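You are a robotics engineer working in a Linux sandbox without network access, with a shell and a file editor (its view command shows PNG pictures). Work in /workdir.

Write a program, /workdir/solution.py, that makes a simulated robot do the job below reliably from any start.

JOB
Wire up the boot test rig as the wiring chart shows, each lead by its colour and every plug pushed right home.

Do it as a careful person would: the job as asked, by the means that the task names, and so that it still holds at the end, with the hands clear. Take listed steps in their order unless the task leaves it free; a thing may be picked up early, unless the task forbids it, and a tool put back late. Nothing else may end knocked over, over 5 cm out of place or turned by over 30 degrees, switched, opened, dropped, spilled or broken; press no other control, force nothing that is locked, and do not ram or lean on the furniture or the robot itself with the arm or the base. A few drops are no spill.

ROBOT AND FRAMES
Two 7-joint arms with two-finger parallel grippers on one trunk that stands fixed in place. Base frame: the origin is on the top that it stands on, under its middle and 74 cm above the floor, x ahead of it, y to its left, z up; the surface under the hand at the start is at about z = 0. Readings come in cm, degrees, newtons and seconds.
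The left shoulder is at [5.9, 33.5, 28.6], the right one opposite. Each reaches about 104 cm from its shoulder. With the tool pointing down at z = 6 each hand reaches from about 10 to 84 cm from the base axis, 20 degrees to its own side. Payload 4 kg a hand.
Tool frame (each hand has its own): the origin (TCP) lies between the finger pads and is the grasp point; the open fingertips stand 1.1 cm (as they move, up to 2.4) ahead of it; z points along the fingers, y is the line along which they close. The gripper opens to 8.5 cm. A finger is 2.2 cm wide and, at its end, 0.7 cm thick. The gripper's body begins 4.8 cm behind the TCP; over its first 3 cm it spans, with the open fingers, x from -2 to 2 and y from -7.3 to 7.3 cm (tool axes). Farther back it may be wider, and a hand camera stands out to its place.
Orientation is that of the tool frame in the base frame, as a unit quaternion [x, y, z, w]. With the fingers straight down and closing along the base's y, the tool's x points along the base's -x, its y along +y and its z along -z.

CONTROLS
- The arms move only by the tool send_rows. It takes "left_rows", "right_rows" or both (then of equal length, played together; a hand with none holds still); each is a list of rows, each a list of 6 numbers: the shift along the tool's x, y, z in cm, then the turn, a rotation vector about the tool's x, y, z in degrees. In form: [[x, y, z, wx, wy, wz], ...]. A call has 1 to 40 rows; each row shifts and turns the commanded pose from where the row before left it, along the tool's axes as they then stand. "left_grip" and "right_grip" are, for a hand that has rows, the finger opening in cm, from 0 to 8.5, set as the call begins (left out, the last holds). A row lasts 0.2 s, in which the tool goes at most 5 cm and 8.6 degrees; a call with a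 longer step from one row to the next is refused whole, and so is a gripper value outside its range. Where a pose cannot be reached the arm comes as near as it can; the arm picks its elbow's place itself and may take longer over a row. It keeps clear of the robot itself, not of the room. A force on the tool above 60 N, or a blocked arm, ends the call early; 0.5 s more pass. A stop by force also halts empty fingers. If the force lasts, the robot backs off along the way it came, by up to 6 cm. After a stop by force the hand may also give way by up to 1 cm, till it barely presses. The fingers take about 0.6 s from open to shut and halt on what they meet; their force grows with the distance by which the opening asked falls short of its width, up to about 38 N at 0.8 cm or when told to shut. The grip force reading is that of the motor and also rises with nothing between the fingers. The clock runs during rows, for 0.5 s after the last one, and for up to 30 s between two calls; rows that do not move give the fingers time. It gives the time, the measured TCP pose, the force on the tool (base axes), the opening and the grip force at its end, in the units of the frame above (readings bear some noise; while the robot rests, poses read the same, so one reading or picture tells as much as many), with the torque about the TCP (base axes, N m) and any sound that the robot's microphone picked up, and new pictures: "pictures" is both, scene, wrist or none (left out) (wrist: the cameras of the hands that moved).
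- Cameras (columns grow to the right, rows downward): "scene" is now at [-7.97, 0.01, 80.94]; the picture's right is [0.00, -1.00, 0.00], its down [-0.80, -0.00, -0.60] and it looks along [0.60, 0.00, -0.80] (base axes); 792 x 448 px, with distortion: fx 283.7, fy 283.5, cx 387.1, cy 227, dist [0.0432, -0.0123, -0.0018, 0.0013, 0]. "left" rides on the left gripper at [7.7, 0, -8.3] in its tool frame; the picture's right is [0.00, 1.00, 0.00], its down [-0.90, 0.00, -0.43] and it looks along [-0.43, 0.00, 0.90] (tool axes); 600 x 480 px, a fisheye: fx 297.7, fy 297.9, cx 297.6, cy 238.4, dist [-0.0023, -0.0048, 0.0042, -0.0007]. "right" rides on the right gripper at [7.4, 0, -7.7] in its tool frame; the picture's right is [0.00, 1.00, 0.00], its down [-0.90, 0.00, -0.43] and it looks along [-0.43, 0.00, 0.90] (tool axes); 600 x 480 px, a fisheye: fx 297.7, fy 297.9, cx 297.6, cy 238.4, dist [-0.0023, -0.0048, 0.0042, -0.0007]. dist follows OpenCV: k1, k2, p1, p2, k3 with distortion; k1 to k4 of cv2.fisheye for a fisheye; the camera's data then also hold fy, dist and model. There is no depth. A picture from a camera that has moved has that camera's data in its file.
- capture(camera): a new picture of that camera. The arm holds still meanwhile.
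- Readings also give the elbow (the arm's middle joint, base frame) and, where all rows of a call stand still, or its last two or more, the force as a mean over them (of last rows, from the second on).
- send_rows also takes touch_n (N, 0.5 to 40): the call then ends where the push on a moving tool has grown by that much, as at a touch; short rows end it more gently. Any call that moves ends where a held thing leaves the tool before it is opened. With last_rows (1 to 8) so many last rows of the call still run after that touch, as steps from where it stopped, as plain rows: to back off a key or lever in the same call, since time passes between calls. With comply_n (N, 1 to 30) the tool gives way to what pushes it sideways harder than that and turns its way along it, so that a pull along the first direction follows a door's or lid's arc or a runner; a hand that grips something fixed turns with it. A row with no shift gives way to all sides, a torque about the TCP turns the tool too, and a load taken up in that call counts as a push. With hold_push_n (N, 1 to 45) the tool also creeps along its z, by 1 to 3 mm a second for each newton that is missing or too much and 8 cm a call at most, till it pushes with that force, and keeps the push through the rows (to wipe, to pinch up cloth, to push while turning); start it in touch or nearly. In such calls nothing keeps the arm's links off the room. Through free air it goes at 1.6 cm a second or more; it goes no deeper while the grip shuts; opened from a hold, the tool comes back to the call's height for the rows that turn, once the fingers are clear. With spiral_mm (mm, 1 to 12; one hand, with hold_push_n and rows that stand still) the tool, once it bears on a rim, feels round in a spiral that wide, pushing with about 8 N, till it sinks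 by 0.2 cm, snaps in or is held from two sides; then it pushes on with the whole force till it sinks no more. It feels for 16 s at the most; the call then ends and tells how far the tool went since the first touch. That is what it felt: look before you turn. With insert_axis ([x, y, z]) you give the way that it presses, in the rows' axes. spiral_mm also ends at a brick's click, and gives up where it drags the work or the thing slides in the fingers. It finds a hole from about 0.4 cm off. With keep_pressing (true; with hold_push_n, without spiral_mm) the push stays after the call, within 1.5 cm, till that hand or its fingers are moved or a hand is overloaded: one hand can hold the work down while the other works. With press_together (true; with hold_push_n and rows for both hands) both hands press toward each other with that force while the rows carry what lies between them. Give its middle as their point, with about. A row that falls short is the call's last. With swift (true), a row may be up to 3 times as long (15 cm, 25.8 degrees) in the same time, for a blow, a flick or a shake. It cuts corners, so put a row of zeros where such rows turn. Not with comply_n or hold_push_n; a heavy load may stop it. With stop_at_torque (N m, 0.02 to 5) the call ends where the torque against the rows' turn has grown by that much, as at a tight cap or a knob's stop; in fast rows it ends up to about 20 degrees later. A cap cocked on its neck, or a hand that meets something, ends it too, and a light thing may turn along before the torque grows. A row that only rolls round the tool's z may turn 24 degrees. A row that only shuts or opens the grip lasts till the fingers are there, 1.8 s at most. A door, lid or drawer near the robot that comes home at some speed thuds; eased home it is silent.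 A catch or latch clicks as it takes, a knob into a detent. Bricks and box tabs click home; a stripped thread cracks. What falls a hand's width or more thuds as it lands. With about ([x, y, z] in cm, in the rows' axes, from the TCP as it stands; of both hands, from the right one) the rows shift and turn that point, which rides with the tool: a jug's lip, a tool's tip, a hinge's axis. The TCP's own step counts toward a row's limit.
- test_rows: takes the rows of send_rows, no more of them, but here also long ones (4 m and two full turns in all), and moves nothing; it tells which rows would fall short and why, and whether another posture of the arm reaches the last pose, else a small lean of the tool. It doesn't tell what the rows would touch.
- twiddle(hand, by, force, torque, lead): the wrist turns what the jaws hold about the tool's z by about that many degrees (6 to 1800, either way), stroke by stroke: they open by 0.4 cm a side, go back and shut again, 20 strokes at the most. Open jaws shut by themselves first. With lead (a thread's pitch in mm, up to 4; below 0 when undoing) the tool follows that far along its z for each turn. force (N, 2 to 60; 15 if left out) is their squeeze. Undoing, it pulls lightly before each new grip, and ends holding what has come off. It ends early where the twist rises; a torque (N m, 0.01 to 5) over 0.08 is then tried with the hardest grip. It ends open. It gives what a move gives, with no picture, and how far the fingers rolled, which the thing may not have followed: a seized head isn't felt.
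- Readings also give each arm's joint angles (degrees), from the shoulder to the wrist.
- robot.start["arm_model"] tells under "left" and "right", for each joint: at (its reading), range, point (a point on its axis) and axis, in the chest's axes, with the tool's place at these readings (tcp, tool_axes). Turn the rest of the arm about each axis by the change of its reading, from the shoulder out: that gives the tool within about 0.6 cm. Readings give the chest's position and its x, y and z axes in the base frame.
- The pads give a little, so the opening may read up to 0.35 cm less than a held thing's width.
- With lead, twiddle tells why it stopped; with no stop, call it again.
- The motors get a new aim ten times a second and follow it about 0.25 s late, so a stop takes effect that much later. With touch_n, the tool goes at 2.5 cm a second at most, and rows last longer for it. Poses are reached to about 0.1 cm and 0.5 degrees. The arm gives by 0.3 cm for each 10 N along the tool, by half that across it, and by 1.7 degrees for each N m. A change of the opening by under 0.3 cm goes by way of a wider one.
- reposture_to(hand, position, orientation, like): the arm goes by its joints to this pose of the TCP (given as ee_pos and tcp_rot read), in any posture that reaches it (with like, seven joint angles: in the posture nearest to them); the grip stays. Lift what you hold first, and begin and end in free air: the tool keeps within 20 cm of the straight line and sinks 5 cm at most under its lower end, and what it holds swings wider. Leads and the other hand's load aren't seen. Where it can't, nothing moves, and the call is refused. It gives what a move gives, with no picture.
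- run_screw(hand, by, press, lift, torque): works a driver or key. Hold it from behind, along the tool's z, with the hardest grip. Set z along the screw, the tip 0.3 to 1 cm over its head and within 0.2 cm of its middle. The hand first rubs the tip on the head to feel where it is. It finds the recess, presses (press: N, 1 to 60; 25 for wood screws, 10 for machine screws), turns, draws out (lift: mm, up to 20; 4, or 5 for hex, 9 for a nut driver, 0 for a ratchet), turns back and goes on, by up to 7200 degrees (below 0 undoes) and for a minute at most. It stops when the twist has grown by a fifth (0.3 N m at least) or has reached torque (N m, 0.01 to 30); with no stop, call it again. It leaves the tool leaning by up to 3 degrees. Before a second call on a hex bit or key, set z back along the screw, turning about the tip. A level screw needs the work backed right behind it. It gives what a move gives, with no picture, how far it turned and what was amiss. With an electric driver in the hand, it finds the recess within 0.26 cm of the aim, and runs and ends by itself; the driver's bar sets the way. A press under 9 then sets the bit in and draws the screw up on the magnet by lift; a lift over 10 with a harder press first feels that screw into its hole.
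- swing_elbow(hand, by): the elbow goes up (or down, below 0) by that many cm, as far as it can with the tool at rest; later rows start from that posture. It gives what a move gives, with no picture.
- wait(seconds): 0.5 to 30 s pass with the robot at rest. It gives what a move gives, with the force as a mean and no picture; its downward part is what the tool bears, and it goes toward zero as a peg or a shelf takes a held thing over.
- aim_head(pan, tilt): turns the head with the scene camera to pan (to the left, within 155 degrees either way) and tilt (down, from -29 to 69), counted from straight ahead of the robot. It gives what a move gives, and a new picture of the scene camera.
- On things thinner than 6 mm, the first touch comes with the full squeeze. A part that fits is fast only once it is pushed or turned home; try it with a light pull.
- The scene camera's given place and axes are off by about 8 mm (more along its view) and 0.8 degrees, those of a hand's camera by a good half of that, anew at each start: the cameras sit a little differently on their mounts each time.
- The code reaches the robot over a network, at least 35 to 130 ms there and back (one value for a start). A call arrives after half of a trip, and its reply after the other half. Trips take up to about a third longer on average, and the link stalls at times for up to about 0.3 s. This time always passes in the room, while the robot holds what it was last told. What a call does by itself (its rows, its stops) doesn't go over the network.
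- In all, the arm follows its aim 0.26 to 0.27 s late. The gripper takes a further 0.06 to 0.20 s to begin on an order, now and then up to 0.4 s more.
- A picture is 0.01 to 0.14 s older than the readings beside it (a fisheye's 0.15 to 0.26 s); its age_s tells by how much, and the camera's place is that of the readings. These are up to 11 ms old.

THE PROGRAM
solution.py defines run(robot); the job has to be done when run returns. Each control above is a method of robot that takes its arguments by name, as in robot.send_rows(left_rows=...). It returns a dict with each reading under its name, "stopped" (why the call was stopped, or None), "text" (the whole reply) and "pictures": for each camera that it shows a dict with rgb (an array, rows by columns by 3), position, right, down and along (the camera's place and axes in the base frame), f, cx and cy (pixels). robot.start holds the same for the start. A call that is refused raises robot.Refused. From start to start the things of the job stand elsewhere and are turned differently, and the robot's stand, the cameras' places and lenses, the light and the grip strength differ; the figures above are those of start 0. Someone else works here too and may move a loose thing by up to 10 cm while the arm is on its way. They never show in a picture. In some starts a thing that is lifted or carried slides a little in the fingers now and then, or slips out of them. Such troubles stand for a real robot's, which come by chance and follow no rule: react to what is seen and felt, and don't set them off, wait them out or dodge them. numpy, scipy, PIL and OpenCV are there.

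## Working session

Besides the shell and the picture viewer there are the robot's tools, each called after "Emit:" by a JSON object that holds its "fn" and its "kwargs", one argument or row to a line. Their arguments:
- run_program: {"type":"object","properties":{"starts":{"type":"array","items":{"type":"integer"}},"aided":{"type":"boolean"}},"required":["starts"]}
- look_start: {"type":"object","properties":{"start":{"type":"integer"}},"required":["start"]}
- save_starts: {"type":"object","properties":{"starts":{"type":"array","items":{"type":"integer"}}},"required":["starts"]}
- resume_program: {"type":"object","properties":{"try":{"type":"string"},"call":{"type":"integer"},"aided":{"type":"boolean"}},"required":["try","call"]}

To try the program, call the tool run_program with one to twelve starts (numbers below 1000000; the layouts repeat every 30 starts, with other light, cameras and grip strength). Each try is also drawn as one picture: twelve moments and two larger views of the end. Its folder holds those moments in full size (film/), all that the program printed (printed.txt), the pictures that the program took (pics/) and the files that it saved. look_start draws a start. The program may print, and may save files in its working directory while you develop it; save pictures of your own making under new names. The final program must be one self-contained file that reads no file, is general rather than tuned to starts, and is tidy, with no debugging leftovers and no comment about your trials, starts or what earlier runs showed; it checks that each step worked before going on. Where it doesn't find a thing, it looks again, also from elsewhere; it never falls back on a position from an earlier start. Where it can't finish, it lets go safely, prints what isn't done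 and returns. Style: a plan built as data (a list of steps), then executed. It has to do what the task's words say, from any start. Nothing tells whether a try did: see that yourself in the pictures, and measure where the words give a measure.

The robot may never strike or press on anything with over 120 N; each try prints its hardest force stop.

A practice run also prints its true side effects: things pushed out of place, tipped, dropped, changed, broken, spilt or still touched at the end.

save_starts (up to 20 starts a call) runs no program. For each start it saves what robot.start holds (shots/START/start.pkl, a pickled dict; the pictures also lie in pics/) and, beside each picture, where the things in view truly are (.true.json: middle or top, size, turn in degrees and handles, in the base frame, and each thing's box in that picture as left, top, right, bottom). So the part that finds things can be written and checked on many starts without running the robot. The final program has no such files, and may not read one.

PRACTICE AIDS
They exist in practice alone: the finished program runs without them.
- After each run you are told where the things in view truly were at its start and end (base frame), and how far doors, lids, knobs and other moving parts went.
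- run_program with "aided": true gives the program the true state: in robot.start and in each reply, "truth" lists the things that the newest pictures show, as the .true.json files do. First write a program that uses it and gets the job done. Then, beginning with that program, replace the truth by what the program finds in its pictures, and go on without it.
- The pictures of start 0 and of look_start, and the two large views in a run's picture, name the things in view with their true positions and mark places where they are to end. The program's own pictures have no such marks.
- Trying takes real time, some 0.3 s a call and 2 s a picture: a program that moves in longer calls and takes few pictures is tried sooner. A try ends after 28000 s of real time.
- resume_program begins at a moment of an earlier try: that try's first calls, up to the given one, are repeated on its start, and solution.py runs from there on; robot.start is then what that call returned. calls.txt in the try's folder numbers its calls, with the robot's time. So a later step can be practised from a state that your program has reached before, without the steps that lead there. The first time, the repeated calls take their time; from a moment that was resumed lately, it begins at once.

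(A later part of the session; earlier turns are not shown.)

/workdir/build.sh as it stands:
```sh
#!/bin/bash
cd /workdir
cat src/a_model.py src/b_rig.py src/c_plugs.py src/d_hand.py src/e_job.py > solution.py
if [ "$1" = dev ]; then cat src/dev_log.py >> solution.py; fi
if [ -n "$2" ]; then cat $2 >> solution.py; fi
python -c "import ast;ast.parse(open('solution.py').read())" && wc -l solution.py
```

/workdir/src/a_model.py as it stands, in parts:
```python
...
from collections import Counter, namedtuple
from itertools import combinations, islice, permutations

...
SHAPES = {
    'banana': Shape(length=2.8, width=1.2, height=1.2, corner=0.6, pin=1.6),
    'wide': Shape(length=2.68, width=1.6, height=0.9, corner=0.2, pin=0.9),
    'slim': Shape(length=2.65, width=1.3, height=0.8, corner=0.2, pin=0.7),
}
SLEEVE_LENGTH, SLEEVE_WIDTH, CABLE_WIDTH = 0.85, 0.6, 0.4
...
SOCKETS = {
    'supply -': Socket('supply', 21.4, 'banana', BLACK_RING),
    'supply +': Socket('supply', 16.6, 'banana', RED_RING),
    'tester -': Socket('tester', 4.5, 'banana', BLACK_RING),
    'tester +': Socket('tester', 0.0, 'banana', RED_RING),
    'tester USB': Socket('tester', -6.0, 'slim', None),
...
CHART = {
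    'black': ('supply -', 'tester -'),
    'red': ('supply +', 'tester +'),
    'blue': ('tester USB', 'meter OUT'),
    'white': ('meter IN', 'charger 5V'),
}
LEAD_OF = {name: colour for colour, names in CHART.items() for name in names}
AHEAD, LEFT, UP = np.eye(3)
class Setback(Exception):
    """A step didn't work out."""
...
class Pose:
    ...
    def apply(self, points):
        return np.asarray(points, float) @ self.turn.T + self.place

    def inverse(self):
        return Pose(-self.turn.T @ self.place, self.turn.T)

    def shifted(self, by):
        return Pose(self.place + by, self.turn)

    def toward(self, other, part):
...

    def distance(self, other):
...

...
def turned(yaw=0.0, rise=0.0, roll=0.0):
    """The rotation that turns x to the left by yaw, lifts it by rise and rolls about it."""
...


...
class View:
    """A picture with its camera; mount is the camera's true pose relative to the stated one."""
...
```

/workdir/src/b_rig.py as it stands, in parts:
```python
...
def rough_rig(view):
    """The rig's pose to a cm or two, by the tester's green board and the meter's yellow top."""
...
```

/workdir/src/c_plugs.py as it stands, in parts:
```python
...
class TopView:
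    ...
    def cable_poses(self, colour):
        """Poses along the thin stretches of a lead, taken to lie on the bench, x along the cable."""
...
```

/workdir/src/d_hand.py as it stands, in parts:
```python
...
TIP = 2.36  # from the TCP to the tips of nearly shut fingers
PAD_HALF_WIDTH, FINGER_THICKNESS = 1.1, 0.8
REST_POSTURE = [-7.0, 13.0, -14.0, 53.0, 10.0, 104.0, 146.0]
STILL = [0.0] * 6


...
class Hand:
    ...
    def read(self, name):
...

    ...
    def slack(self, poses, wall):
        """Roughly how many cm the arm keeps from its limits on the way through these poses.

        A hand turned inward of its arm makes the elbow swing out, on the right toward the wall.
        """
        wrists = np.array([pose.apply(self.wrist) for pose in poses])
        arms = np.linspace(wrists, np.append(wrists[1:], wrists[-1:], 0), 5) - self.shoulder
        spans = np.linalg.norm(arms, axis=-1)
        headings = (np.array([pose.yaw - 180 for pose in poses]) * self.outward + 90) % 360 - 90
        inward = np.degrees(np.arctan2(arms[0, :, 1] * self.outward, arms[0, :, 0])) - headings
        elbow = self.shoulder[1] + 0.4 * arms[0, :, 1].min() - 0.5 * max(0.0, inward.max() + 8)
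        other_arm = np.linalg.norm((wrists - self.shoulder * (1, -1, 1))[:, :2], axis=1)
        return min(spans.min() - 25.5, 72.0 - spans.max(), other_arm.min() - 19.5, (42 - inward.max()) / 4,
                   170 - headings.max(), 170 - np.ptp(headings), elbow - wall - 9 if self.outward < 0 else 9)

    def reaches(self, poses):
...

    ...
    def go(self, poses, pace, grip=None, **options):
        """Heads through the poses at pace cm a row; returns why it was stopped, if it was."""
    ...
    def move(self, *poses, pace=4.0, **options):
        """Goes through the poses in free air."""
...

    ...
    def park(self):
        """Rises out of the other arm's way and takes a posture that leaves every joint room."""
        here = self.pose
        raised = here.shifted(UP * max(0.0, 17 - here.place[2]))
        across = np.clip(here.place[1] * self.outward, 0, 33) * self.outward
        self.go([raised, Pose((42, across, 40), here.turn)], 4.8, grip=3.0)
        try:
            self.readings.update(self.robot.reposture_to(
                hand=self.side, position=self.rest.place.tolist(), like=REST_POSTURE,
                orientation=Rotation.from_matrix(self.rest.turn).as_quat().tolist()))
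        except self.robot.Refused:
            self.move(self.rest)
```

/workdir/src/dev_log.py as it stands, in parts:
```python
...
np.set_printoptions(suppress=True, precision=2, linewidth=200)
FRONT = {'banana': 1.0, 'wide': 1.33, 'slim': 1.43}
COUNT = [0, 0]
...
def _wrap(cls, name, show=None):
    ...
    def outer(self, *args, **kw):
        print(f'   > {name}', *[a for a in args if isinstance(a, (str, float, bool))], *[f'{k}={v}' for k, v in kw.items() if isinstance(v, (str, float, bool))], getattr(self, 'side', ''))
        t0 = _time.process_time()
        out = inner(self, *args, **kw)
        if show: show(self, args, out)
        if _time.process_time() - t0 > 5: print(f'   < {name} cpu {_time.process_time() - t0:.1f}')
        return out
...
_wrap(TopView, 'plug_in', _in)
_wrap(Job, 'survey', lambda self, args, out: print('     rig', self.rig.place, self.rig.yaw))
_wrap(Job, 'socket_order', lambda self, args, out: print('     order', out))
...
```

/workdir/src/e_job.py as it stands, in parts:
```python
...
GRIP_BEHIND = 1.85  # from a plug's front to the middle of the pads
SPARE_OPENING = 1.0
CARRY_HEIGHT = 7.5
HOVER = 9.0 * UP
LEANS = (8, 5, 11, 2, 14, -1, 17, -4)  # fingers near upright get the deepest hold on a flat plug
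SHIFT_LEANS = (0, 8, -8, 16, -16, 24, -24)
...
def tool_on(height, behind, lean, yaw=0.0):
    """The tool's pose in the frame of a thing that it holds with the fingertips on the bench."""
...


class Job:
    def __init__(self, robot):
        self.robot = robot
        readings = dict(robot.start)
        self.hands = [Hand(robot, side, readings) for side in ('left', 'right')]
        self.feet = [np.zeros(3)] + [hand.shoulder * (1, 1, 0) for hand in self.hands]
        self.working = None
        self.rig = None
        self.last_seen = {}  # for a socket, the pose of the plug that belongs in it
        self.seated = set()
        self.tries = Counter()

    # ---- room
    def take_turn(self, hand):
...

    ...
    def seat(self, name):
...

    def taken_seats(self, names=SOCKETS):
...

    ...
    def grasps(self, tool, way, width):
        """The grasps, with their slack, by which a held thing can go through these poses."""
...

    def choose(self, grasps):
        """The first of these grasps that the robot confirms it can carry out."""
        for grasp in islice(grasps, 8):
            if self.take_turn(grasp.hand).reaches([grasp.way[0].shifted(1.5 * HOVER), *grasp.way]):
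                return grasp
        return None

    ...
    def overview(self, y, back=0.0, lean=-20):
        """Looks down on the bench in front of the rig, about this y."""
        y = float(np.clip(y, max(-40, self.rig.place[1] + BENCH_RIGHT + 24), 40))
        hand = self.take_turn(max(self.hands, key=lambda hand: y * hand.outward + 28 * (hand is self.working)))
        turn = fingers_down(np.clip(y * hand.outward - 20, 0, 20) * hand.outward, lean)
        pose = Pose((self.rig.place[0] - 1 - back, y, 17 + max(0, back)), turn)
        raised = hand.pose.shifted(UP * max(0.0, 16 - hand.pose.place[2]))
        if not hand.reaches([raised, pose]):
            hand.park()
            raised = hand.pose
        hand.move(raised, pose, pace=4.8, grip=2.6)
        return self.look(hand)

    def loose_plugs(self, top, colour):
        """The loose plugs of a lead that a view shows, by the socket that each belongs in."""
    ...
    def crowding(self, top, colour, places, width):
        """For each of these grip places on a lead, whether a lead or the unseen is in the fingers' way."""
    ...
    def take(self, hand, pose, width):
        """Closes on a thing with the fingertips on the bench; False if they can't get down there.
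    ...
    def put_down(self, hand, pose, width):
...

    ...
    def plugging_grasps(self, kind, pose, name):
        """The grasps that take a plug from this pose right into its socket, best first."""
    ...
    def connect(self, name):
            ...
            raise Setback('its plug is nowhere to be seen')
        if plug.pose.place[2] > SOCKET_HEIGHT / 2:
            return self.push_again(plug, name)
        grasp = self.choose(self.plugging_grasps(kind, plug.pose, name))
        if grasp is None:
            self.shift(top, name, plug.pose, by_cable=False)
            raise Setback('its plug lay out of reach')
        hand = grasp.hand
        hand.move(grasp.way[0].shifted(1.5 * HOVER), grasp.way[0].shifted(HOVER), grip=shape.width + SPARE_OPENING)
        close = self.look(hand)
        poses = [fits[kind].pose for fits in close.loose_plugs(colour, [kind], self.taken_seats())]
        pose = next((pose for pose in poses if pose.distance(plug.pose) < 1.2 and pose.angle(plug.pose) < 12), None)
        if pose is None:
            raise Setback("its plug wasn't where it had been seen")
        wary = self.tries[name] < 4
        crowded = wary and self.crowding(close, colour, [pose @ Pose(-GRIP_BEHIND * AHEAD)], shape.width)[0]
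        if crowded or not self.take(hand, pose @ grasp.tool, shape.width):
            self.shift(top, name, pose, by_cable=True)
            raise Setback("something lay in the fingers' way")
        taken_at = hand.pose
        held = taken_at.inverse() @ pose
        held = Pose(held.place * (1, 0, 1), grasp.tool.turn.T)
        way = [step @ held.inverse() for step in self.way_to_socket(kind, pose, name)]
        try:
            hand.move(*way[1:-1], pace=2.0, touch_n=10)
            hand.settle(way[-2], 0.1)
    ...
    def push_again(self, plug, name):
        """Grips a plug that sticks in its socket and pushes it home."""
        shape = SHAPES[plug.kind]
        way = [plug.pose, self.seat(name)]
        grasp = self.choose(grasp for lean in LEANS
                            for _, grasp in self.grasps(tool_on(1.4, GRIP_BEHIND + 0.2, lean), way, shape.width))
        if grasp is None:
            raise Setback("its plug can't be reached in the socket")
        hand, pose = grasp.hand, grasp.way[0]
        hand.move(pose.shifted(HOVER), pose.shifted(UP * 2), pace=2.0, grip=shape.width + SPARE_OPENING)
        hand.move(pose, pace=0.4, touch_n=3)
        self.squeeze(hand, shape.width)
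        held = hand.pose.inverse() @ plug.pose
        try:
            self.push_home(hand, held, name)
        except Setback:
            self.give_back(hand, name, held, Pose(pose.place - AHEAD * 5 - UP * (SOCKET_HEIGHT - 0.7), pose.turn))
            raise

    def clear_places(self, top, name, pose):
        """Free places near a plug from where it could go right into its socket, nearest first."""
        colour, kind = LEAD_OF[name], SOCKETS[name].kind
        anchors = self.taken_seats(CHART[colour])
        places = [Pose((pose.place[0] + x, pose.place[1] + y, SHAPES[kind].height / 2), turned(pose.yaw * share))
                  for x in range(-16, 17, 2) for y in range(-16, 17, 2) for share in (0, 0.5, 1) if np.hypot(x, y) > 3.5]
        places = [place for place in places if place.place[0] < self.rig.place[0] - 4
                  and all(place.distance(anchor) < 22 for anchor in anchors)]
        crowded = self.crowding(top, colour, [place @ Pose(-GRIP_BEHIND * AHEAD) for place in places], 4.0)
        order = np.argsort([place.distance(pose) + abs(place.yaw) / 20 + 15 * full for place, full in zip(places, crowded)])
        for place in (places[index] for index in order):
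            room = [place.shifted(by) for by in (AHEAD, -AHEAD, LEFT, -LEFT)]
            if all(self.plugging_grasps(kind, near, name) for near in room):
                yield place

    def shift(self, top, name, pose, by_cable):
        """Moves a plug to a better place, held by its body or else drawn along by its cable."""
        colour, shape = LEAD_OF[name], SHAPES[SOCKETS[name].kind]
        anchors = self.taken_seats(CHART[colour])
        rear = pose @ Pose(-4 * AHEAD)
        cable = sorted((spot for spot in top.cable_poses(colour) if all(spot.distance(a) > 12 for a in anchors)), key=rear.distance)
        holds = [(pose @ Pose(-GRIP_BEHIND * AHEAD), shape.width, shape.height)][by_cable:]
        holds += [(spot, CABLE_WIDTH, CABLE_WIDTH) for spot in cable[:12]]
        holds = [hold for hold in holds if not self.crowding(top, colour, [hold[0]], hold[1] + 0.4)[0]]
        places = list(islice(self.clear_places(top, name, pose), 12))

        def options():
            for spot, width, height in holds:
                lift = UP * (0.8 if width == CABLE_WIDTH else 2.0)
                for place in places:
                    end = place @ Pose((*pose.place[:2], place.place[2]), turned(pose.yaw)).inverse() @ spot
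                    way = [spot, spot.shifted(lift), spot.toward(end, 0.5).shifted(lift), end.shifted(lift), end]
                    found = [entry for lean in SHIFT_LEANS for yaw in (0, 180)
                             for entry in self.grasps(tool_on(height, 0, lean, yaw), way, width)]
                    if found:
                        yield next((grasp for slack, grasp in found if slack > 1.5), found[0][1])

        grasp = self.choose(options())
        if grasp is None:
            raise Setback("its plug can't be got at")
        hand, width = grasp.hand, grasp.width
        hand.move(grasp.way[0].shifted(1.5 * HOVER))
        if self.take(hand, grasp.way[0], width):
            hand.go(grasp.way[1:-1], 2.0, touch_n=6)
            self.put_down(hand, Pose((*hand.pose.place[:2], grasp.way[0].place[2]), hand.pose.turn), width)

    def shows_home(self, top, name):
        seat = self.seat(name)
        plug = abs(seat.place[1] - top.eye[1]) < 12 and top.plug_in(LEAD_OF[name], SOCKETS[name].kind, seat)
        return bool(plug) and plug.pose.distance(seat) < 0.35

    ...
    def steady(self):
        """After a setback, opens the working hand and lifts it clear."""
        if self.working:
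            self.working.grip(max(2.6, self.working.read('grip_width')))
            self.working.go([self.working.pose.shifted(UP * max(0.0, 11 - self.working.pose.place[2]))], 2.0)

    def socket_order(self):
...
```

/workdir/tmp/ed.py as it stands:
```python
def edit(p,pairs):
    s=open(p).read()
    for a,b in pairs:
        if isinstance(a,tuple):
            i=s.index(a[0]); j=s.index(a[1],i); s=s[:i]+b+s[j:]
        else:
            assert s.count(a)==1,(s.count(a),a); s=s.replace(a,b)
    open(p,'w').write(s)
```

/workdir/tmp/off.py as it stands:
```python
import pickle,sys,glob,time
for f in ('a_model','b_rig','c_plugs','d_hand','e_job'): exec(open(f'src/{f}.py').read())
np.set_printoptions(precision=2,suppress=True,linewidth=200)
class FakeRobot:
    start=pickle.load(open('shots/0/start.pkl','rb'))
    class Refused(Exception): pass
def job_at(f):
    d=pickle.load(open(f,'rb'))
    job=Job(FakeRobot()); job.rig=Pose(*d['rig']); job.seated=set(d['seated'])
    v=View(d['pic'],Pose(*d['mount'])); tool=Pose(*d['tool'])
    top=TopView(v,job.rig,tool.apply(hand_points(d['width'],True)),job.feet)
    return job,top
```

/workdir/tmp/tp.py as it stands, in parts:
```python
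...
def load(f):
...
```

```bash
cd /workdir; cat > tmp/t11.py <<'EOF'
exec(open('tmp/off.py').read())
rigs={}
for s in range(30):
    st=pickle.load(open(f'shots/{s}/start.pkl','rb'))
    rigs[s]=rough_rig(View(st['pictures']['scene'])).place
pickle.dump(rigs,open('tmp/rigs.pkl','wb'))
for s,r in rigs.items(): print(s,r[:2],end='; ')
print()
def fmap(rigplace,name,seated,yaw=0):
    job=Job(FakeRobot()); job.rig=Pose(rigplace); job.seated=set(seated)
    kind=SOCKETS[name].kind; y0=job.seat(name).place[1]
    print(name,'rig',rigplace,'socket y',round(y0,1),'yaw',yaw)
    for x in np.arange(rigplace[0]-2,19,-2):
        row=''
        for y in np.arange(y0+20,y0-21,-2):
            g=job.plugging_grasps(kind,Pose((x,y,SHAPES[kind].height/2),turned(yaw)),name)
            sides={a.hand.side[0] for a in g}
            row+=' '+('B' if len(sides)==2 else sides.pop() if sides else '.')
        print(f'{x:5.1f}',row)
fmap((35.02,-4.5,0),'meter IN',['meter OUT','charger 5V'])
fmap((35.02,-4.5,0),'charger 5V',[])
fmap((34.96,10.5,0),'supply -',['supply +'])
EOF
python tmp/t11.py
```

```text
0 [45.75  0.5 ]; 1 [45.5  1. ]; 2 [34.5 -3.5]; 3 [44.75  1.5 ]; 4 [45.25  1.5 ]; 5 [47.25  0.25]; 6 [40.   -5.75]; 7 [39.75 -4.  ]; 8 [40.75 -3.5 ]; 9 [40.25  5.25]; 10 [36. 11.]; 11 [45.5  -4.25]; 12 [47.5  1. ]; 13 [47.    4.75]; 14 [43.5  6.5]; 15 [41.   -8.75]; 16 [47.75 -5.75]; 17 [33.75  1.5 ]; 18 [45.75  0.5 ]; 19 [40.   -4.25]; 20 [44.75  1.5 ]; 21 [46.75  1.  ]; 22 [42.75  0.75]; 23 [39.75  6.5 ]; 24 [46.5  1.5]; 25 [47.   -3.25]; 26 [36.5 -5.5]; 27 [39.25  1.5 ]; 28 [39.  -4.5]; 29 [45.    5.75]; 
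meter IN rig (35.02, -4.5, 0) socket y -26.4 yaw 0
 33.0  l l l l l . . . . . . . . . . . . . . . .
 31.0  l l l l l l . . . . . . . . . . . . . . .
 29.0  l l l l l l l l l . . . . . . . . . . . .
 27.0  l l l l l l l l . . . . . . . . . . . . .
 25.0  l l l l l l l . . . . . . . . . . . . . .
 23.0  l l l l l l . . . . . . . . . . . . . . .
 21.0  l l l l l . . . . . . . . . . . . . . . .
 19.0  l l l l . . . . . . . . . . . . . . . . .
charger 5V rig (35.02, -4.5, 0) socket y -38.5 yaw 0
 33.0  r r r r r r r r r r r r r r r r . . . . .
 31.0  r r r r . . . . . . . . r r r r . . . . .
 29.0  r r . . . . . . . . . . . . r . . . . . .
 27.0  . . . . . . . . . . . . . . . . . . . . .
 25.0  . . . . . . . . . . . . . . . . . . . . .
 23.0  . . . . . . . . . . . . . . . . . . . . .
 21.0  . . . . . . . . . . . . . . . . . . . . .
 19.0  . . . . . . . . . . . . . . . . . . . . .
supply - rig (34.96, 10.5, 0) socket y 31.9 yaw 0
 33.0  . . . . . . . . . . . . . . . . r r r r r
 31.0  . . . . . . . . . . . . . . . r r r r r r
 29.0  . . . . . . . . . . . . . . . r r r r r r
 27.0  . . . . . . . . . . . . . . . . . r r r r
 25.0  . . . . . . . . . . . . . . . . . . . r r
 23.0  . . . . . . . . . . . . . . . . . . . . .
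 21.0  . . . . . . . . . . . . . . . . . . . . .
```

```bash
cd /workdir; grep -n -B7 -A4 "park left" runs/016_start59/printed.txt | cut -c1-150 | tail -60; echo; grep -n -B7 -A4 "park left" runs/015_start15/printed.txt | cut -c1-150 | sed -n 25,110p
```

```text
13-      .   23.8 l n1 [ 41.99 -11.95  12.96] yaw 0 w 3.03 F [-0.2  0.9  0.8] q [ 49  56 -27  57  36  86 104] SNAP 4
14-      .   25.5 l n5 [ 41.94 -17.12  12.96] yaw -0 w 3.03 F [-0.1  0.   0.6] q [ 43  43 -28  86  45  44  90]
15-      .   26.2 l n1 [ 41.96 -17.13  13.  ] yaw -0 w 3.03 F [ 0.3 -0.5 -0.6] q [ 43  43 -28  86  45  44  90] SNAP 5
16:   > park left
17-      .   28.2 l n7 [41.99 -0.11 40.09] yaw -0 w 3.03 F [-1.   0.   0.3] q [ 12  14 -44  81  19  70 124]
18-      .   34.8 r n14 [42.2  -0.11 12.94] yaw -0 w 2.97 F [ 0.2  0.1 -1.1] q [ 40  31 -20 111  55  39  79]
19-      .   36.3 r n1 [42.1  -0.01 12.98] yaw -0 w 2.97 F [0.  0.5 0. ] q [ 40  31 -20 111  55  39  79] SNAP 6
20-      .   37.9 r n5 [41.99  2.95 13.01] yaw 22 w 2.97 F [ 0.1  0.2 -0.1] q [  6  40 -50 106  38  34 130]
--
113-   > connect tester - 
114-   > overview 19.383049878932912 
115-      .  134.9 l n5 [43.94 19.46 16.95] yaw -0 w 2.65 F [ 0.7  0.1 -0.2] q [ -5  40 -35  87  13  78 149]
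116-      .  135.7 l n1 [43.94 19.46 16.92] yaw -0 w 2.65 F [ 0.2 -0.6 -0.1] q [ -5  40 -35  87  13  78 149] SNAP 18
117-   > loose_plugs black 
118-     plug tester - banana [30.13 23.43  0.6 ] -23 score 0.97 true banana err [ 0.04 -0.07  0.  ] -0.2 tilt 90
119-     plug supply - banana [33.55 31.73  0.6 ] -22 score 0.96 true banana err [ 0.05 -0.06  0.  ] 0.8 tilt 90
120:   > park left
121-      .  137.8 l n6 [41.91 19.42 40.03] yaw -0 w 3.06 F [ 0.9 -0.5 -0.5] q [ -4  28 -39  61   7 113 148]
122-      .  144.5 r n21 [28.27 24.03 11.25] yaw -23 w 2.17 F [ 0.4 -0.1 -0.9] q [ 58  54 -27  62  26  69  72]
123-      .  145.3 r n1 [28.28 24.03 11.32] yaw -23 w 2.17 F [ 0.  -0.5 -0.4] q [ 58  54 -27  63  26  69  72] SNAP 19
124-   > take 1.2 
--
139-   > overview 30.265685831170124 
140-   > park right
141-      .  177.7 r n7 [42.    0.1  39.89] yaw 0 w 3.06 F [ 0.8  0.2 -0.9] q [ 22  34 -43  50  19 107 124]
142-      .  182.4 l n9 [43.88 30.12 16.94] yaw 10 w 2.65 F [ 0.5 -0.1  0.2] q [-11  34 -19  92   5  75 161]
143-      .  183.2 l n1 [43.86 30.2  16.98] yaw 10 w 2.65 F [-0.1  0.1  1. ] q [-11  34 -19  92   5  75 161] SNAP 20
144-   > loose_plugs black 
145-     plug supply - banana [33.84 33.17  0.6 ] 65 score 0.80 true banana err [-0.06 -0.11  0.  ] 2.7 tilt 90
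146:   > park left
147-      .  185.2 l n6 [42.1  30.33 40.06] yaw 10 w 3.04 F [-0.1 -0.3  0. ] q [-11  22 -20  66   1 111 161]
148-      .  192.5 r n22 [32.99 31.29 11.5 ] yaw 65 w 2.26 F [ 0.2 -0.3  0.2] q [ 55  62 -38  49  37  70 161]
149-      .  193.2 r n1 [32.99 31.29 11.48] yaw 65 w 2.26 F [ 0.1 -0.4  0.4] q [ 55  62 -38  49  37  70 161] SNAP 21
150-   > take 1.2 
--
249-   > push_home charger 5V 
250-      .  341.9 l n2 [ 43.36 -28.62   7.37] yaw -0 w 1.6 F [-0.8  0.3  0.3] q [ 58  79 -28   9  29  94 118] STOP stopped in row 2 (left hand): it s
251-      .  343.4 l n12 [ 43.36 -28.62   7.37] yaw -0 w 1.6 F [-0.5  0.7 -0.1] q [ 58  79 -27   9  29  94 118] STOP stopped in row 5 (left hand): the
252-      .  344.9 l n1 [ 43.35 -28.62   7.36] yaw -0 w 2.58 F [-0.8 -0.4  0. ] q [ 58  79 -27   9  29  94 118]
253-      .  346.6 l n5 [ 42.76 -28.39  12.91] yaw -0 w 2.58 F [ 0.3  0.  -0.8] q [ 60  78 -24   2  26 101 120]
254-   > inspect 
255-   > overview 19.838624671346203 
256:   > park left
257-      .  347.9 l n9 [ 42.68 -28.16  14.94] yaw -0 w 2.99 F [-0.4  0.   1.5] q [ 60  76 -24   2  26 102 120]
258-      .  355.0 l n10 [47.92 19.93 17.09] yaw 0 w 2.61 F [-0.5  0.3  0. ] q [  1  31 -23  94  11  62 152]
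259-      .  356.6 l n1 [47.92 19.83 16.98] yaw 0 w 2.61 F [-0.2  0.4 -0.9] q [  1  31 -23  94  11  62 152] SNAP 30
260-   > plug_in black banana 
--
269-   > plug_in blue wide 
270-     in socket blue (np.float32(0.95), 0.1, 'true wide err [ 0.13 -0.06 -0.07] 0.1 tilt 88')
271-   > plug_in blue slim 
272-     in socket blue (np.float32(0.96), 0.0, 'true slim err [ 0.02 -0.06  0.03] 0.1 tilt 90')
273-   > plug_in red banana 
274-     in socket red (np.float32(0.96), 0.1, 'true banana err [ 0.05 -0.06  0.03] 0.1 tilt 90')
275-   > overview -23.461356626758107 
276:   > park left
277-      .  363.6 l n6 [41.93 -0.09 40.08] yaw 0 w 2.99 F [0.1 0.3 0.9] q [ 29  30 -26  52   9 104 130]
278-      .  368.3 r n9 [ 47.93 -23.44  16.93] yaw -4 w 2.58 F [-0.7  0.8  0.2] q [ -2  30 -21  96  10  61 154]
279-      .  369.1 r n1 [ 47.93 -23.51  16.95] yaw -4 w 2.58 F [ 0.7  0.2 -0.1] q [ -3  30 -21  96  10  61 154] SNAP 32
280-   > plug_in white slim 

175-      .  215.9 l n1 [37.36 23.02 17.07] yaw 3 w 2.62 F [ 0.4  0.6 -0.1] q [ -6  29 -26 102   5  70 155] SNAP 25
176-   > loose_plugs black 
177-     plug supply - banana [36.5  21.81  0.6 ] 61 score 0.95 true banana err [ 0.09 -0.09  0.  ] 0.1 tilt 90
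178-   > shift supply - by_cable=False 
179:   > park left
180-      .  221.2 l n8 [42.81 23.17 42.82] yaw 3 w 3.02 F [0.9 0.9 0.2] q [ -3  26 -26  57   3 117 155]
181-      .  227.8 r n17 [33.51 15.9  16.15] yaw 59 w 2.95 F [-0.1  0.  -0.4] q [ 38  33 -34 103  42  30 142]
182-   > take 0.4 
183-      .  230.7 r n7 [33.09 16.1   4.06] yaw 59 w 1.36 F [-0.5 -0.1  0.3] q [ 55  43 -10 108  56   9 124]
--
220-   > push_home supply - 
221-      .  286.0 l n2 [38.51 11.85  7.01] yaw -0 w 1.17 F [-0.6  0.1 -1.2] q [ 18  34 -23 116  26  35 121] STOP stopped in row 2 (left hand): it san
222-      .  287.7 l n13 [38.51 11.85  7.01] yaw -0 w 1.17 F [-0.7  0.5  0.5] q [ 18  34 -23 116  26  35 121] STOP stopped in row 5 (left hand): the f
223-      .  288.7 l n1 [38.51 11.85  7.01] yaw -0 w 2.17 F [ 0.5  0.  -0.5] q [ 18  34 -23 116  26  35 121]
224-      .  290.6 l n6 [37.9  11.87 15.13] yaw -0 w 2.17 F [-0.1 -0.2  0.2] q [ 13  24 -30 112  19  48 127]
225-   > connect tester USB 
226-   > overview -17.707528894993082 
227:   > park left
228-      .  292.9 l n8 [43.97 11.84 47.89] yaw -0 w 2.94 F [ 0.5 -0.1 -0.8] q [ 12  21 -34  51  14 110 142]
229-      .  298.3 r n10 [ 37.44 -17.59  16.96] yaw 0 w 2.66 F [0.6 0.1 0.4] q [  4  31 -24  99   3  70 152]
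230-      .  299.1 r n1 [ 37.48 -17.64  16.99] yaw 0 w 2.66 F [-0.1  0.5  0.7] q [  4  31 -24  99   3  70 152] SNAP 28
231-   > loose_plugs blue 
--
267-   > push_home meter OUT 
268-      .  359.0 l n2 [ 38.55 -26.72   7.28] yaw -0 w 1.62 F [-0.7  1.  -0.1] q [ 54  70 -30  34  28  83 110] STOP stopped in row 2 (left hand): it 
269-      .  360.9 l n13 [ 38.54 -26.72   7.28] yaw -0 w 1.62 F [0.7 0.  0.7] q [ 54  70 -30  34  28  83 110] STOP stopped in row 6 (left hand): the f
270-      .  361.9 l n1 [ 38.54 -26.73   7.28] yaw -0 w 2.6 F [-0.4 -0.4 -0.2] q [ 54  70 -30  34  28  83 110]
271-      .  363.9 l n6 [ 37.98 -26.77  15.36] yaw -0 w 2.6 F [ 1.   0.7 -0.5] q [ 56  66 -30  26  27  93 111]
272-   > connect meter IN 
273-   > overview -36.35147042134277 
274:   > park left
275-      .  365.6 l n8 [ 38.77 -26.68  21.44] yaw -0 w 2.99 F [-0.8  0.  -0.6] q [ 61  71 -28   2  28 110 118]
276-      .  372.3 r n9 [ 37.42 -36.36  17.  ] yaw -16 w 2.58 F [-0.2 -0.8 -0.3] q [-18  26 -13 104   2  69 168]
277-      .  373.2 r n1 [ 37.44 -36.36  17.05] yaw -16 w 2.58 F [0.3 0.2 0.3] q [-18  26 -13 104   2  69 168] SNAP 32
278-   > loose_plugs white 
--
298-   > give_back meter IN 
299-Plug white into meter IN: the left arm fell short of its aim
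300-   > steady 
301-      .  411.1 l n1 [ 38.14 -31.28  12.59] yaw -0 w 2.58 F [ 0.3 -0.2  0.2] q [ 63  78 -25   2  26 100 116]
302-      .  411.9 l n1 [ 38.14 -31.28  12.59] yaw -0 w 2.58 F [ 0.   0.3 -0.7] q [ 63  78 -25   2  26 100 116]
303-   > connect meter IN 
304-   > overview -33.35127267595479 
305:   > park left
306-      .  413.2 l n8 [ 38.07 -31.04  14.66] yaw -0 w 3.03 F [ 0.1  0.1 -0.4] q [ 63  76 -25   2  26 102 116]
307-      .  419.9 r n9 [ 37.38 -33.4   17.  ] yaw -13 w 2.63 F [ 0.9 -0.8 -0.7] q [-15  27 -16 105   3  69 165]
308-      .  420.7 r n1 [ 37.4  -33.42  17.05] yaw -13 w 2.63 F [-0.8  0.1  0.4] q [-15  26 -16 105   3  69 165] SNAP 34
309-   > loose_plugs white 
--
320-   > push_home meter IN 
321-      .  454.9 l n2 [ 37.64 -31.43   6.89] yaw -1 w 1.28 F [-8.5  1.  -1.7] q [ 62  72 -24  28  30  81 107] TEXT time: 454.9 | left_ee_pos: [37.64
322-      .  456.0 l n13 [ 37.63 -31.43   6.88] yaw -1 w 1.28 F [-0.6  0.   0.1] q [ 62  72 -24  28  30  81 107] STOP stopped in row 3 (left hand): th
323-      .  457.0 l n1 [ 37.63 -31.43   6.88] yaw -1 w 2.25 F [-0.4 -0.2 -0.5] q [ 62  72 -24  28  30  81 107]
324-      .  458.9 l n6 [ 36.97 -31.47  14.88] yaw -1 w 2.25 F [0.1 0.1 0.2] q [ 64  69 -24  19  30  92 110]
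325-   > connect charger 5V 
326-   > overview -45.29849597546532 
327:   > park left
328-      .  460.1 l n8 [ 37.48 -31.27  19.25] yaw -1 w 3.01 F [0.1 0.2 0.9] q [ 66  73 -23   2  30 103 116]
329-      .  467.2 r n10 [ 37.35 -39.99  17.05] yaw -20 w 2.59 F [ 0.  -0.2  0.7] q [-22  27 -10 103   2  70 171]
330-      .  468.1 r n1 [ 37.36 -39.98  17.1 ] yaw -20 w 2.59 F [-0.9  1.   0.2] q [-22  27 -10 103   2  70 171] SNAP 35
331-   > loose_plugs white 
--
434-   > push_home supply + 
435-      .  568.9 l n2 [38.44  7.    7.01] yaw 0 w 1.17 F [-0.4  0.4 -0.1] q [ 22  38 -27 109  28  42 113] STOP stopped in row 2 (left hand): it sank
436-      .  570.5 l n13 [38.44  7.    7.01] yaw 0 w 1.17 F [ 1.  -0.2 -0.4] q [ 22  38 -27 109  28  42 113] STOP stopped in row 5 (left hand): the fo
437-      .  571.5 l n1 [38.44  7.    7.  ] yaw 0 w 2.16 F [ 0.   0.1 -0.1] q [ 22  38 -27 109  28  42 113]
438-      .  573.3 l n6 [37.82  7.03 15.04] yaw 0 w 2.16 F [-0.7  0.2 -0.2] q [ 18  30 -32 105  22  54 118]
439-   > connect tester USB 
440-   > overview -14.688439456135487 
441:   > park left
442-      .  576.4 l n8 [44.17  7.05 47.97] yaw 0 w 2.96 F [ 0.3 -0.5  0.2] q [ 21  28 -35  42  20 115 135]
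443-      .  582.3 r n10 [ 37.41 -14.73  16.94] yaw -0 w 2.61 F [-0.7 -0.1  0.2] q [  6  33 -27  97   4  71 147]
444-      .  583.2 r n1 [ 37.4  -14.72  16.93] yaw -0 w 2.61 F [ 0.3 -0.4  0.2] q [  6  33 -27  97   4  71 147] SNAP 45
445-   > loose_plugs blue 
--
463-   > plug_in black banana 
464-     in socket black (np.float32(0.74), 0.1, 'true banana err [ 0.13 -0.05  0.08] -0.0 tilt 90')
465-   > plug_in black banana 
466-     in socket black (np.float32(0.76), 0.1, 'true banana err [ 0.12 -0.05  0.08] -0.0 tilt 90')
467-   > plug_in red banana 
468-     in socket red (np.float32(0.74), 0.2, 'true banana err [-0.17 -0.05  0.08] -0.0 tilt 90')
469-   > overview -17.552853961982173 
470:   > park left
471-      .  622.7 l n8 [42.4   3.42 39.92] yaw 0 w 3.01 F [-0.3 -0.4 -0.4] q [ 21  39 -31  42   5 118 133]
472-      .  627.7 r n10 [ 37.32 -17.48  16.76] yaw 0 w 2.61 F [ 0.  -0.2 -1.2] q [  1  32 -28  99   6  70 150]
473-      .  628.5 r n1 [ 37.37 -17.56  16.85] yaw 0 w 2.61 F [ 0.  -0.4  0.5] q [  1  32 -28  99   5  70 150] SNAP 47
```

```bash
cd /workdir; for r in runs/01[456]_*; do echo "$r: $(grep -c '> connect' $r/printed.txt) connects; $(grep -E '^(Plug|Look|Find|Make|Clear|Not)' $r/printed.txt | sed 's/^[^:]*: //' | sort | uniq -c | tr -s ' ' | tr '\n' ';') $(grep -c ELBOW $r/printed.txt) elbow"; done; grep -h ELBOW runs/016*/printed.txt | cut -c1-160 | head -20
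```

```text
runs/014_start0: 8 connects;  0 elbow
runs/015_start15: 15 connects;  1 blue in tester USB; 2 its plug lay out of reach; 1 its plug wasn't where it had been seen; 1 the left arm fell short of its aim; 0 elbow
runs/015_start18: 11 connects;  1 its plug lay out of reach; 2 something lay in the fingers' way; 0 elbow
runs/015_start2: 12 connects;  3 its plug lay out of reach; 1 something lay in the fingers' way; 0 elbow
runs/015_start22: 9 connects;  1 something lay in the fingers' way; 0 elbow
runs/015_start7: 14 connects;  1 its plug lay out of reach; 1 red in supply +; 2 something lay in the fingers' way; 1 the fingers closed to 0.12 cm on what should be 0.4 cm wide; 0 elbow
runs/015_start8: 9 connects;  1 its plug lay out of reach; 0 elbow
runs/016_start33: 10 connects;  2 its plug lay out of reach; 0 elbow
runs/016_start36: 10 connects;  2 its plug lay out of reach; 0 elbow
runs/016_start40: 23 connects;  8 its plug can't be got at; 6 its plug lay out of reach; 1 something lay in the fingers' way; 0 elbow
runs/016_start44: 10 connects;  2 something lay in the fingers' way; 0 elbow
runs/016_start46: 9 connects;  1 something lay in the fingers' way; 0 elbow
runs/016_start47: 8 connects;  0 elbow
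runs/016_start51: 9 connects;  1 its plug lay out of reach; 0 elbow
runs/016_start53: 8 connects;  0 elbow
runs/016_start54: 8 connects;  0 elbow
runs/016_start56: 13 connects;  3 its plug can't be got at; 2 its plug lay out of reach; 0 elbow
runs/016_start58: 9 connects;  1 its plug lay out of reach; 0 elbow
runs/016_start59: 8 connects;  0 elbow
```

```bash
cd /workdir; cat > tmp/e1.py <<'EOF'
exec(open('tmp/ed.py').read())
edit('src/d_hand.py',[
("STILL = [0.0] * 6\n","SHORTEST_SPAN, LONGEST_SPAN = 25.5, 72.0  # from the shoulder to the wrist\nSTILL = [0.0] * 6\n"),
("""        return min(spans.min() - 25.5, 72.0 - spans.max(), other_arm.min() - 19.5, (42 - inward.max()) / 4,
                   170 - headings.max(), 170 - np.ptp(headings), elbow - wall - 9 if self.outward < 0 else 9)
""","""        return min(spans.min() - SHORTEST_SPAN, LONGEST_SPAN - spans.max(), other_arm.min() - 19.5,
                   (42 - inward.max()) / 4, 170 - headings.max(), 170 - np.ptp(headings),
                   elbow - wall - 9 if self.outward < 0 else 9)

    def lifted(self, pose, height):
        \"\"\"The pose at this height at least, drawn toward the shoulder if the arm is too short for it.\"\"\"
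        pose = pose.shifted(UP * max(0.0, height - pose.place[2]))
        arm = pose.apply(self.wrist) - self.shoulder
        share = np.sqrt((LONGEST_SPAN - 0.5) ** 2 - arm[2] ** 2) / np.linalg.norm(arm[:2])
        return pose.shifted(arm * (1, 1, 0) * min(0.0, share - 1))
"""),
("""        raised = here.shifted(UP * max(0.0, 17 - here.place[2]))
""",""),
("self.go([raised, Pose((42, across, 40), here.turn)], 4.8, grip=3.0)","self.go([self.lifted(here, TRAVEL_HEIGHT), Pose((42, across, 40), here.turn)], 4.8, grip=3.0)"),
("PAD_HALF_WIDTH, FINGER_THICKNESS = 1.1, 0.8\n","PAD_HALF_WIDTH, FINGER_THICKNESS = 1.1, 0.8\nTRAVEL_HEIGHT = 16.5  # the fingers pass over the boxes\n"),
])
edit('src/e_job.py',[
("""            if self.take_turn(grasp.hand).reaches([grasp.way[0].shifted(1.5 * HOVER), *grasp.way]):
                return grasp
""","""            hand = self.take_turn(grasp.hand)
            if hand.reaches([hand.lifted(grasp.way[0], TRAVEL_HEIGHT), *grasp.way]):
                return grasp
"""),
("        raised = hand.pose.shifted(UP * max(0.0, 16 - hand.pose.place[2]))\n","        raised = hand.lifted(hand.pose, TRAVEL_HEIGHT)\n"),
("        hand.move(grasp.way[0].shifted(1.5 * HOVER), grasp.way[0].shifted(HOVER), grip=shape.width + SPARE_OPENING)\n",
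 "        hand.move(*(hand.lifted(grasp.way[0], height) for height in (TRAVEL_HEIGHT, CLOSE_LOOK_HEIGHT)),\n                  grip=shape.width + SPARE_OPENING)\n"),
("HOVER = 9.0 * UP\n","CLOSE_LOOK_HEIGHT = 11.5\n"),
("""        hand.move(pose.shifted(HOVER), pose.shifted(UP * 2), pace=2.0, grip=shape.width + SPARE_OPENING)
""","""        hand.move(hand.lifted(pose, TRAVEL_HEIGHT), pose.shifted(UP * 2), pace=2.0, grip=shape.width + SPARE_OPENING)
"""),
("        hand.move(grasp.way[0].shifted(1.5 * HOVER))\n","        hand.move(hand.lifted(grasp.way[0], TRAVEL_HEIGHT))\n"),
("""            self.working.go([self.working.pose.shifted(UP * max(0.0, 11 - self.working.pose.place[2]))], 2.0)
""","""            self.working.go([self.working.lifted(self.working.pose, CLOSE_LOOK_HEIGHT)], 2.0)
"""),
("""        wary = self.tries[name] < 4
        crowded = wary and self.crowding(close, colour, [pose @ Pose(-GRIP_BEHIND * AHEAD)], shape.width)[0]
        if crowded or not self.take(hand, pose @ grasp.tool, shape.width):
""","""        wary = self.hindered[name] < 2
        crowded = wary and self.crowding(close, colour, [pose @ Pose(-GRIP_BEHIND * AHEAD)], shape.width)[0]
        if crowded or not self.take(hand, pose @ grasp.tool, shape.width):
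            self.hindered[name] += 1
"""),
("        self.tries = Counter()\n","        self.tries, self.hindered = Counter(), Counter()\n"),
(("    def clear_places(self","    def shows_home"),'''    def clear_places(self, top, name, pose):
        """Places from where a plug could go right into its socket: first near, free and roomy ones."""
        colour, kind, seat = LEAD_OF[name], SOCKETS[name].kind, self.seat(name)
        places = [Pose((*seat.apply((x, y, 0))[:2], SHAPES[kind].height / 2), turned(pose.yaw * share))
                  for x in range(-18, -3, 2) for y in range(-24, 25, 2) for share in (0, 0.5, 1)]
        places = [place for place in places if place.distance(pose) > 3.5
                  and all(place.distance(anchor) < 24 for anchor in self.taken_seats(CHART[colour]))]
        crowded = self.crowding(top, colour, [place @ Pose(-GRIP_BEHIND * AHEAD) for place in places], 4.0)
        costs = [place.distance(pose) + abs(place.yaw) / 20 for place in places] + 15 * crowded
        tight = []
        for place in (places[index] for index in np.argsort(costs)):
            if self.plugging_grasps(kind, place, name):
                if all(self.plugging_grasps(kind, place.shifted(by), name) for by in (AHEAD, -AHEAD, LEFT, -LEFT)):
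                    yield place
                else:
                    tight.append(place)
        yield from tight

    def shifting_grasps(self, top, name, pose, by_cable):
        """The grasps that bring a plug to a better place or, failing that, half of the way."""
        colour, shape = LEAD_OF[name], SHAPES[SOCKETS[name].kind]
        cable = [spot for spot in top.cable_poses(colour)
                 if all(spot.distance(anchor) > 12 for anchor in self.taken_seats(CHART[colour]))]
        holds = [] if by_cable else [(pose @ Pose(-GRIP_BEHIND * AHEAD), shape.width, shape.height)]
        holds += [(spot, CABLE_WIDTH, CABLE_WIDTH) for spot in sorted(cable, key=Pose(pose.apply(-4 * AHEAD)).distance)]
        holds = [hold for hold in holds[:18] if not self.crowding(top, colour, [hold[0]], hold[1] + 0.4)[0]]
        places = list(islice(self.clear_places(top, name, pose), 30))
        for part, (spot, width, height) in product((1.0, 0.5), holds):
            tools = [tool_on(height, 0, lean, yaw) for lean in SHIFT_LEANS for yaw in (0, 180)]
            tools = [tool for tool in tools if self.grasps(tool, [spot], width)]
            lift = UP * (0.8 if width == CABLE_WIDTH else 2.0)
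            for place in places:
                lying = Pose((*pose.place[:2], place.place[2]), turned(pose.yaw))
                end = lying.toward(place, part) @ lying.inverse() @ spot
                way = [spot, spot.shifted(lift), spot.toward(end, 0.5).shifted(lift), end.shifted(lift), end]
                found = [entry for tool in tools for entry in self.grasps(tool, way, width)]
                if found:
                    yield next((grasp for slack, grasp in found if slack > 1.5), found[0][1])

    def shift(self, top, name, pose, by_cable):
        """Moves a plug to a better place, held by its body or else drawn along by its cable."""
        grasp = self.choose(self.shifting_grasps(top, name, pose, by_cable))
        if grasp is None:
            raise Setback("its plug can't be got at")
        hand, width = grasp.hand, grasp.width
        hand.move(hand.lifted(grasp.way[0], TRAVEL_HEIGHT))
        if self.take(hand, grasp.way[0], width):
            hand.go(grasp.way[1:-1], 2.0, touch_n=6)
            self.put_down(hand, Pose((*hand.pose.place[:2], grasp.way[0].place[2]), hand.pose.turn), width)

'''),
])
edit('src/a_model.py',[("islice, permutations","islice, permutations, product")])
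s=open('src/dev_log.py').read()
s=s.replace("FRONT = {","""import builtins
_LOG = open('log.txt', 'w', buffering=1)
def log(*a): builtins.print(*a, file=_LOG)
def print(*a):
    log(*a); builtins.print(*a)
FRONT = {""",1).replace("    print(f'   ","    log(f'   ").replace("        print(f'","        log(f'").replace("    print('  ","    log('  ").replace(": print('  ",": log('  ").replace(": print(f'",": log(f'")
open('src/dev_log.py','w').write(s)
EOF
python tmp/e1.py; grep -n "print(" src/dev_log.py; grep -n HOVER src/*.py
cat > tmp/t10.py <<'EOF'
exec(open('tmp/off.py').read())
job,top=job_at(sys.argv[1]); name=sys.argv[2]; colour=LEAD_OF[name]
plug=job.loose_plugs(top,colour)[name]; pose=plug.pose; print(pose.place,pose.yaw)
t0=time.time()
print([(tuple(p.place[:2].round().tolist()),round(p.yaw)) for p in islice(job.clear_places(top,name,pose),30)])
print(time.time()-t0)
for g in islice(job.shifting_grasps(top,name,pose,len(sys.argv)>3),8): print(g.hand.side,g.width,g.way[0].place,round(g.way[0].yaw%360-180),g.way[-1].place,round(g.way[-1].yaw%360-180))
print(time.time()-t0)
EOF
python tmp/t10.py runs/016_start40/snap_022.pkl 'supply -';python tmp/t10.py runs/016_start56/snap_030.pkl 'meter IN' 1
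```

```text
8:def log(*a): builtins.print(*a, file=_LOG)
9:def print(*a):
10:    log(*a); builtins.print(*a)
[31.65 40.    0.6 ] 51.92660400288966
[((29.0, 22.0), 26), ((29.0, 20.0), 0), ((27.0, 22.0), 52), ((29.0, 18.0), 0), ((29.0, 24.0), 26), ((21.0, 12.0), 52), ((29.0, 24.0), 52), ((27.0, 24.0), 52), ((25.0, 20.0), 52), ((27.0, 18.0), 26), ((27.0, 16.0), 0), ((25.0, 18.0), 52), ((27.0, 16.0), 26), ((25.0, 16.0), 26), ((27.0, 14.0), 0), ((25.0, 16.0), 52), ((27.0, 14.0), 26), ((23.0, 16.0), 52), ((25.0, 14.0), 26), ((27.0, 12.0), 0), ((25.0, 12.0), 0), ((25.0, 14.0), 52), ((27.0, 12.0), 26), ((23.0, 14.0), 52), ((25.0, 12.0), 26), ((27.0, 10.0), 0), ((23.0, 12.0), 26), ((21.0, 14.0), 52), ((25.0, 10.0), 0), ((27.0, 12.0), 52)]
6.449299573898315
right 0.4 [26.62 33.85  2.36] 49 [21.77 18.59  2.36] 23
right 0.4 [26.62 33.85  2.36] 49 [21.95 15.77  2.36] 49
right 0.4 [26.62 33.85  2.36] 49 [21.03 18.09  2.36] -3
right 0.4 [26.62 33.85  2.36] 49 [15.93  5.78  2.36] 49
right 0.4 [26.62 33.85  2.36] 49 [23.96 17.77  2.36] 49
right 0.4 [26.62 33.85  2.36] 49 [21.96 17.77  2.36] 49
right 0.4 [26.62 33.85  2.36] 49 [19.95 13.78  2.36] 49
right 0.4 [26.62 33.85  2.36] 49 [19.76 14.6   2.36] 23
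13.335515022277832
[ 30.07 -18.23   0.4 ] 11.876579028982672
[((27.0, -16.0), 0), ((27.0, -16.0), 6), ((27.0, -16.0), 12), ((31.0, -24.0), 12), ((27.0, -20.0), 0), ((29.0, -22.0), 0), ((29.0, -22.0), 6), ((25.0, -18.0), 0)]
3.7320961952209473
left 0.4 [ 17.62 -26.83   2.61] 92 [ 13.05 -22.24   2.61] 80
left 0.4 [ 17.62 -26.83   2.61] 92 [ 13.73 -23.66   2.61] 86
left 0.4 [ 17.62 -26.83   2.61] -88 [ 14.56 -24.99   2.61] -88
left 0.4 [ 17.62 -26.83   2.61] 92 [ 13.05 -26.24   2.61] 80
left 0.4 [ 17.62 -26.83   2.61] 92 [ 15.05 -28.25   2.61] 80
left 0.4 [ 17.62 -26.83   2.61] 92 [ 15.73 -29.66   2.61] 86
left 0.4 [ 17.62 -26.83   2.61] 92 [ 11.05 -24.24   2.61] 80
left 0.4 [ 17.64 -27.97   2.61] 100 [ 12.84 -23.37   2.61] 88
7.479886293411255
```

```bash
cd /workdir; ./build.sh dev; sed -n 1,40p src/dev_log.py | grep -n "log("
```

```text
1187 solution.py
8:def log(*a): builtins.print(*a, file=_LOG)
10:    log(*a); builtins.print(*a)
39:    log(f'      . {reply["time"]:6.1f} {self.side[0]} n{len(rows)} {P.place} yaw {(P.yaw % 360) - 180:.0f} w {self.read("grip_width")} F {np.array(self.read("force"))} q {np.round(self.read("joint angles")).astype(int)}{note}')
```

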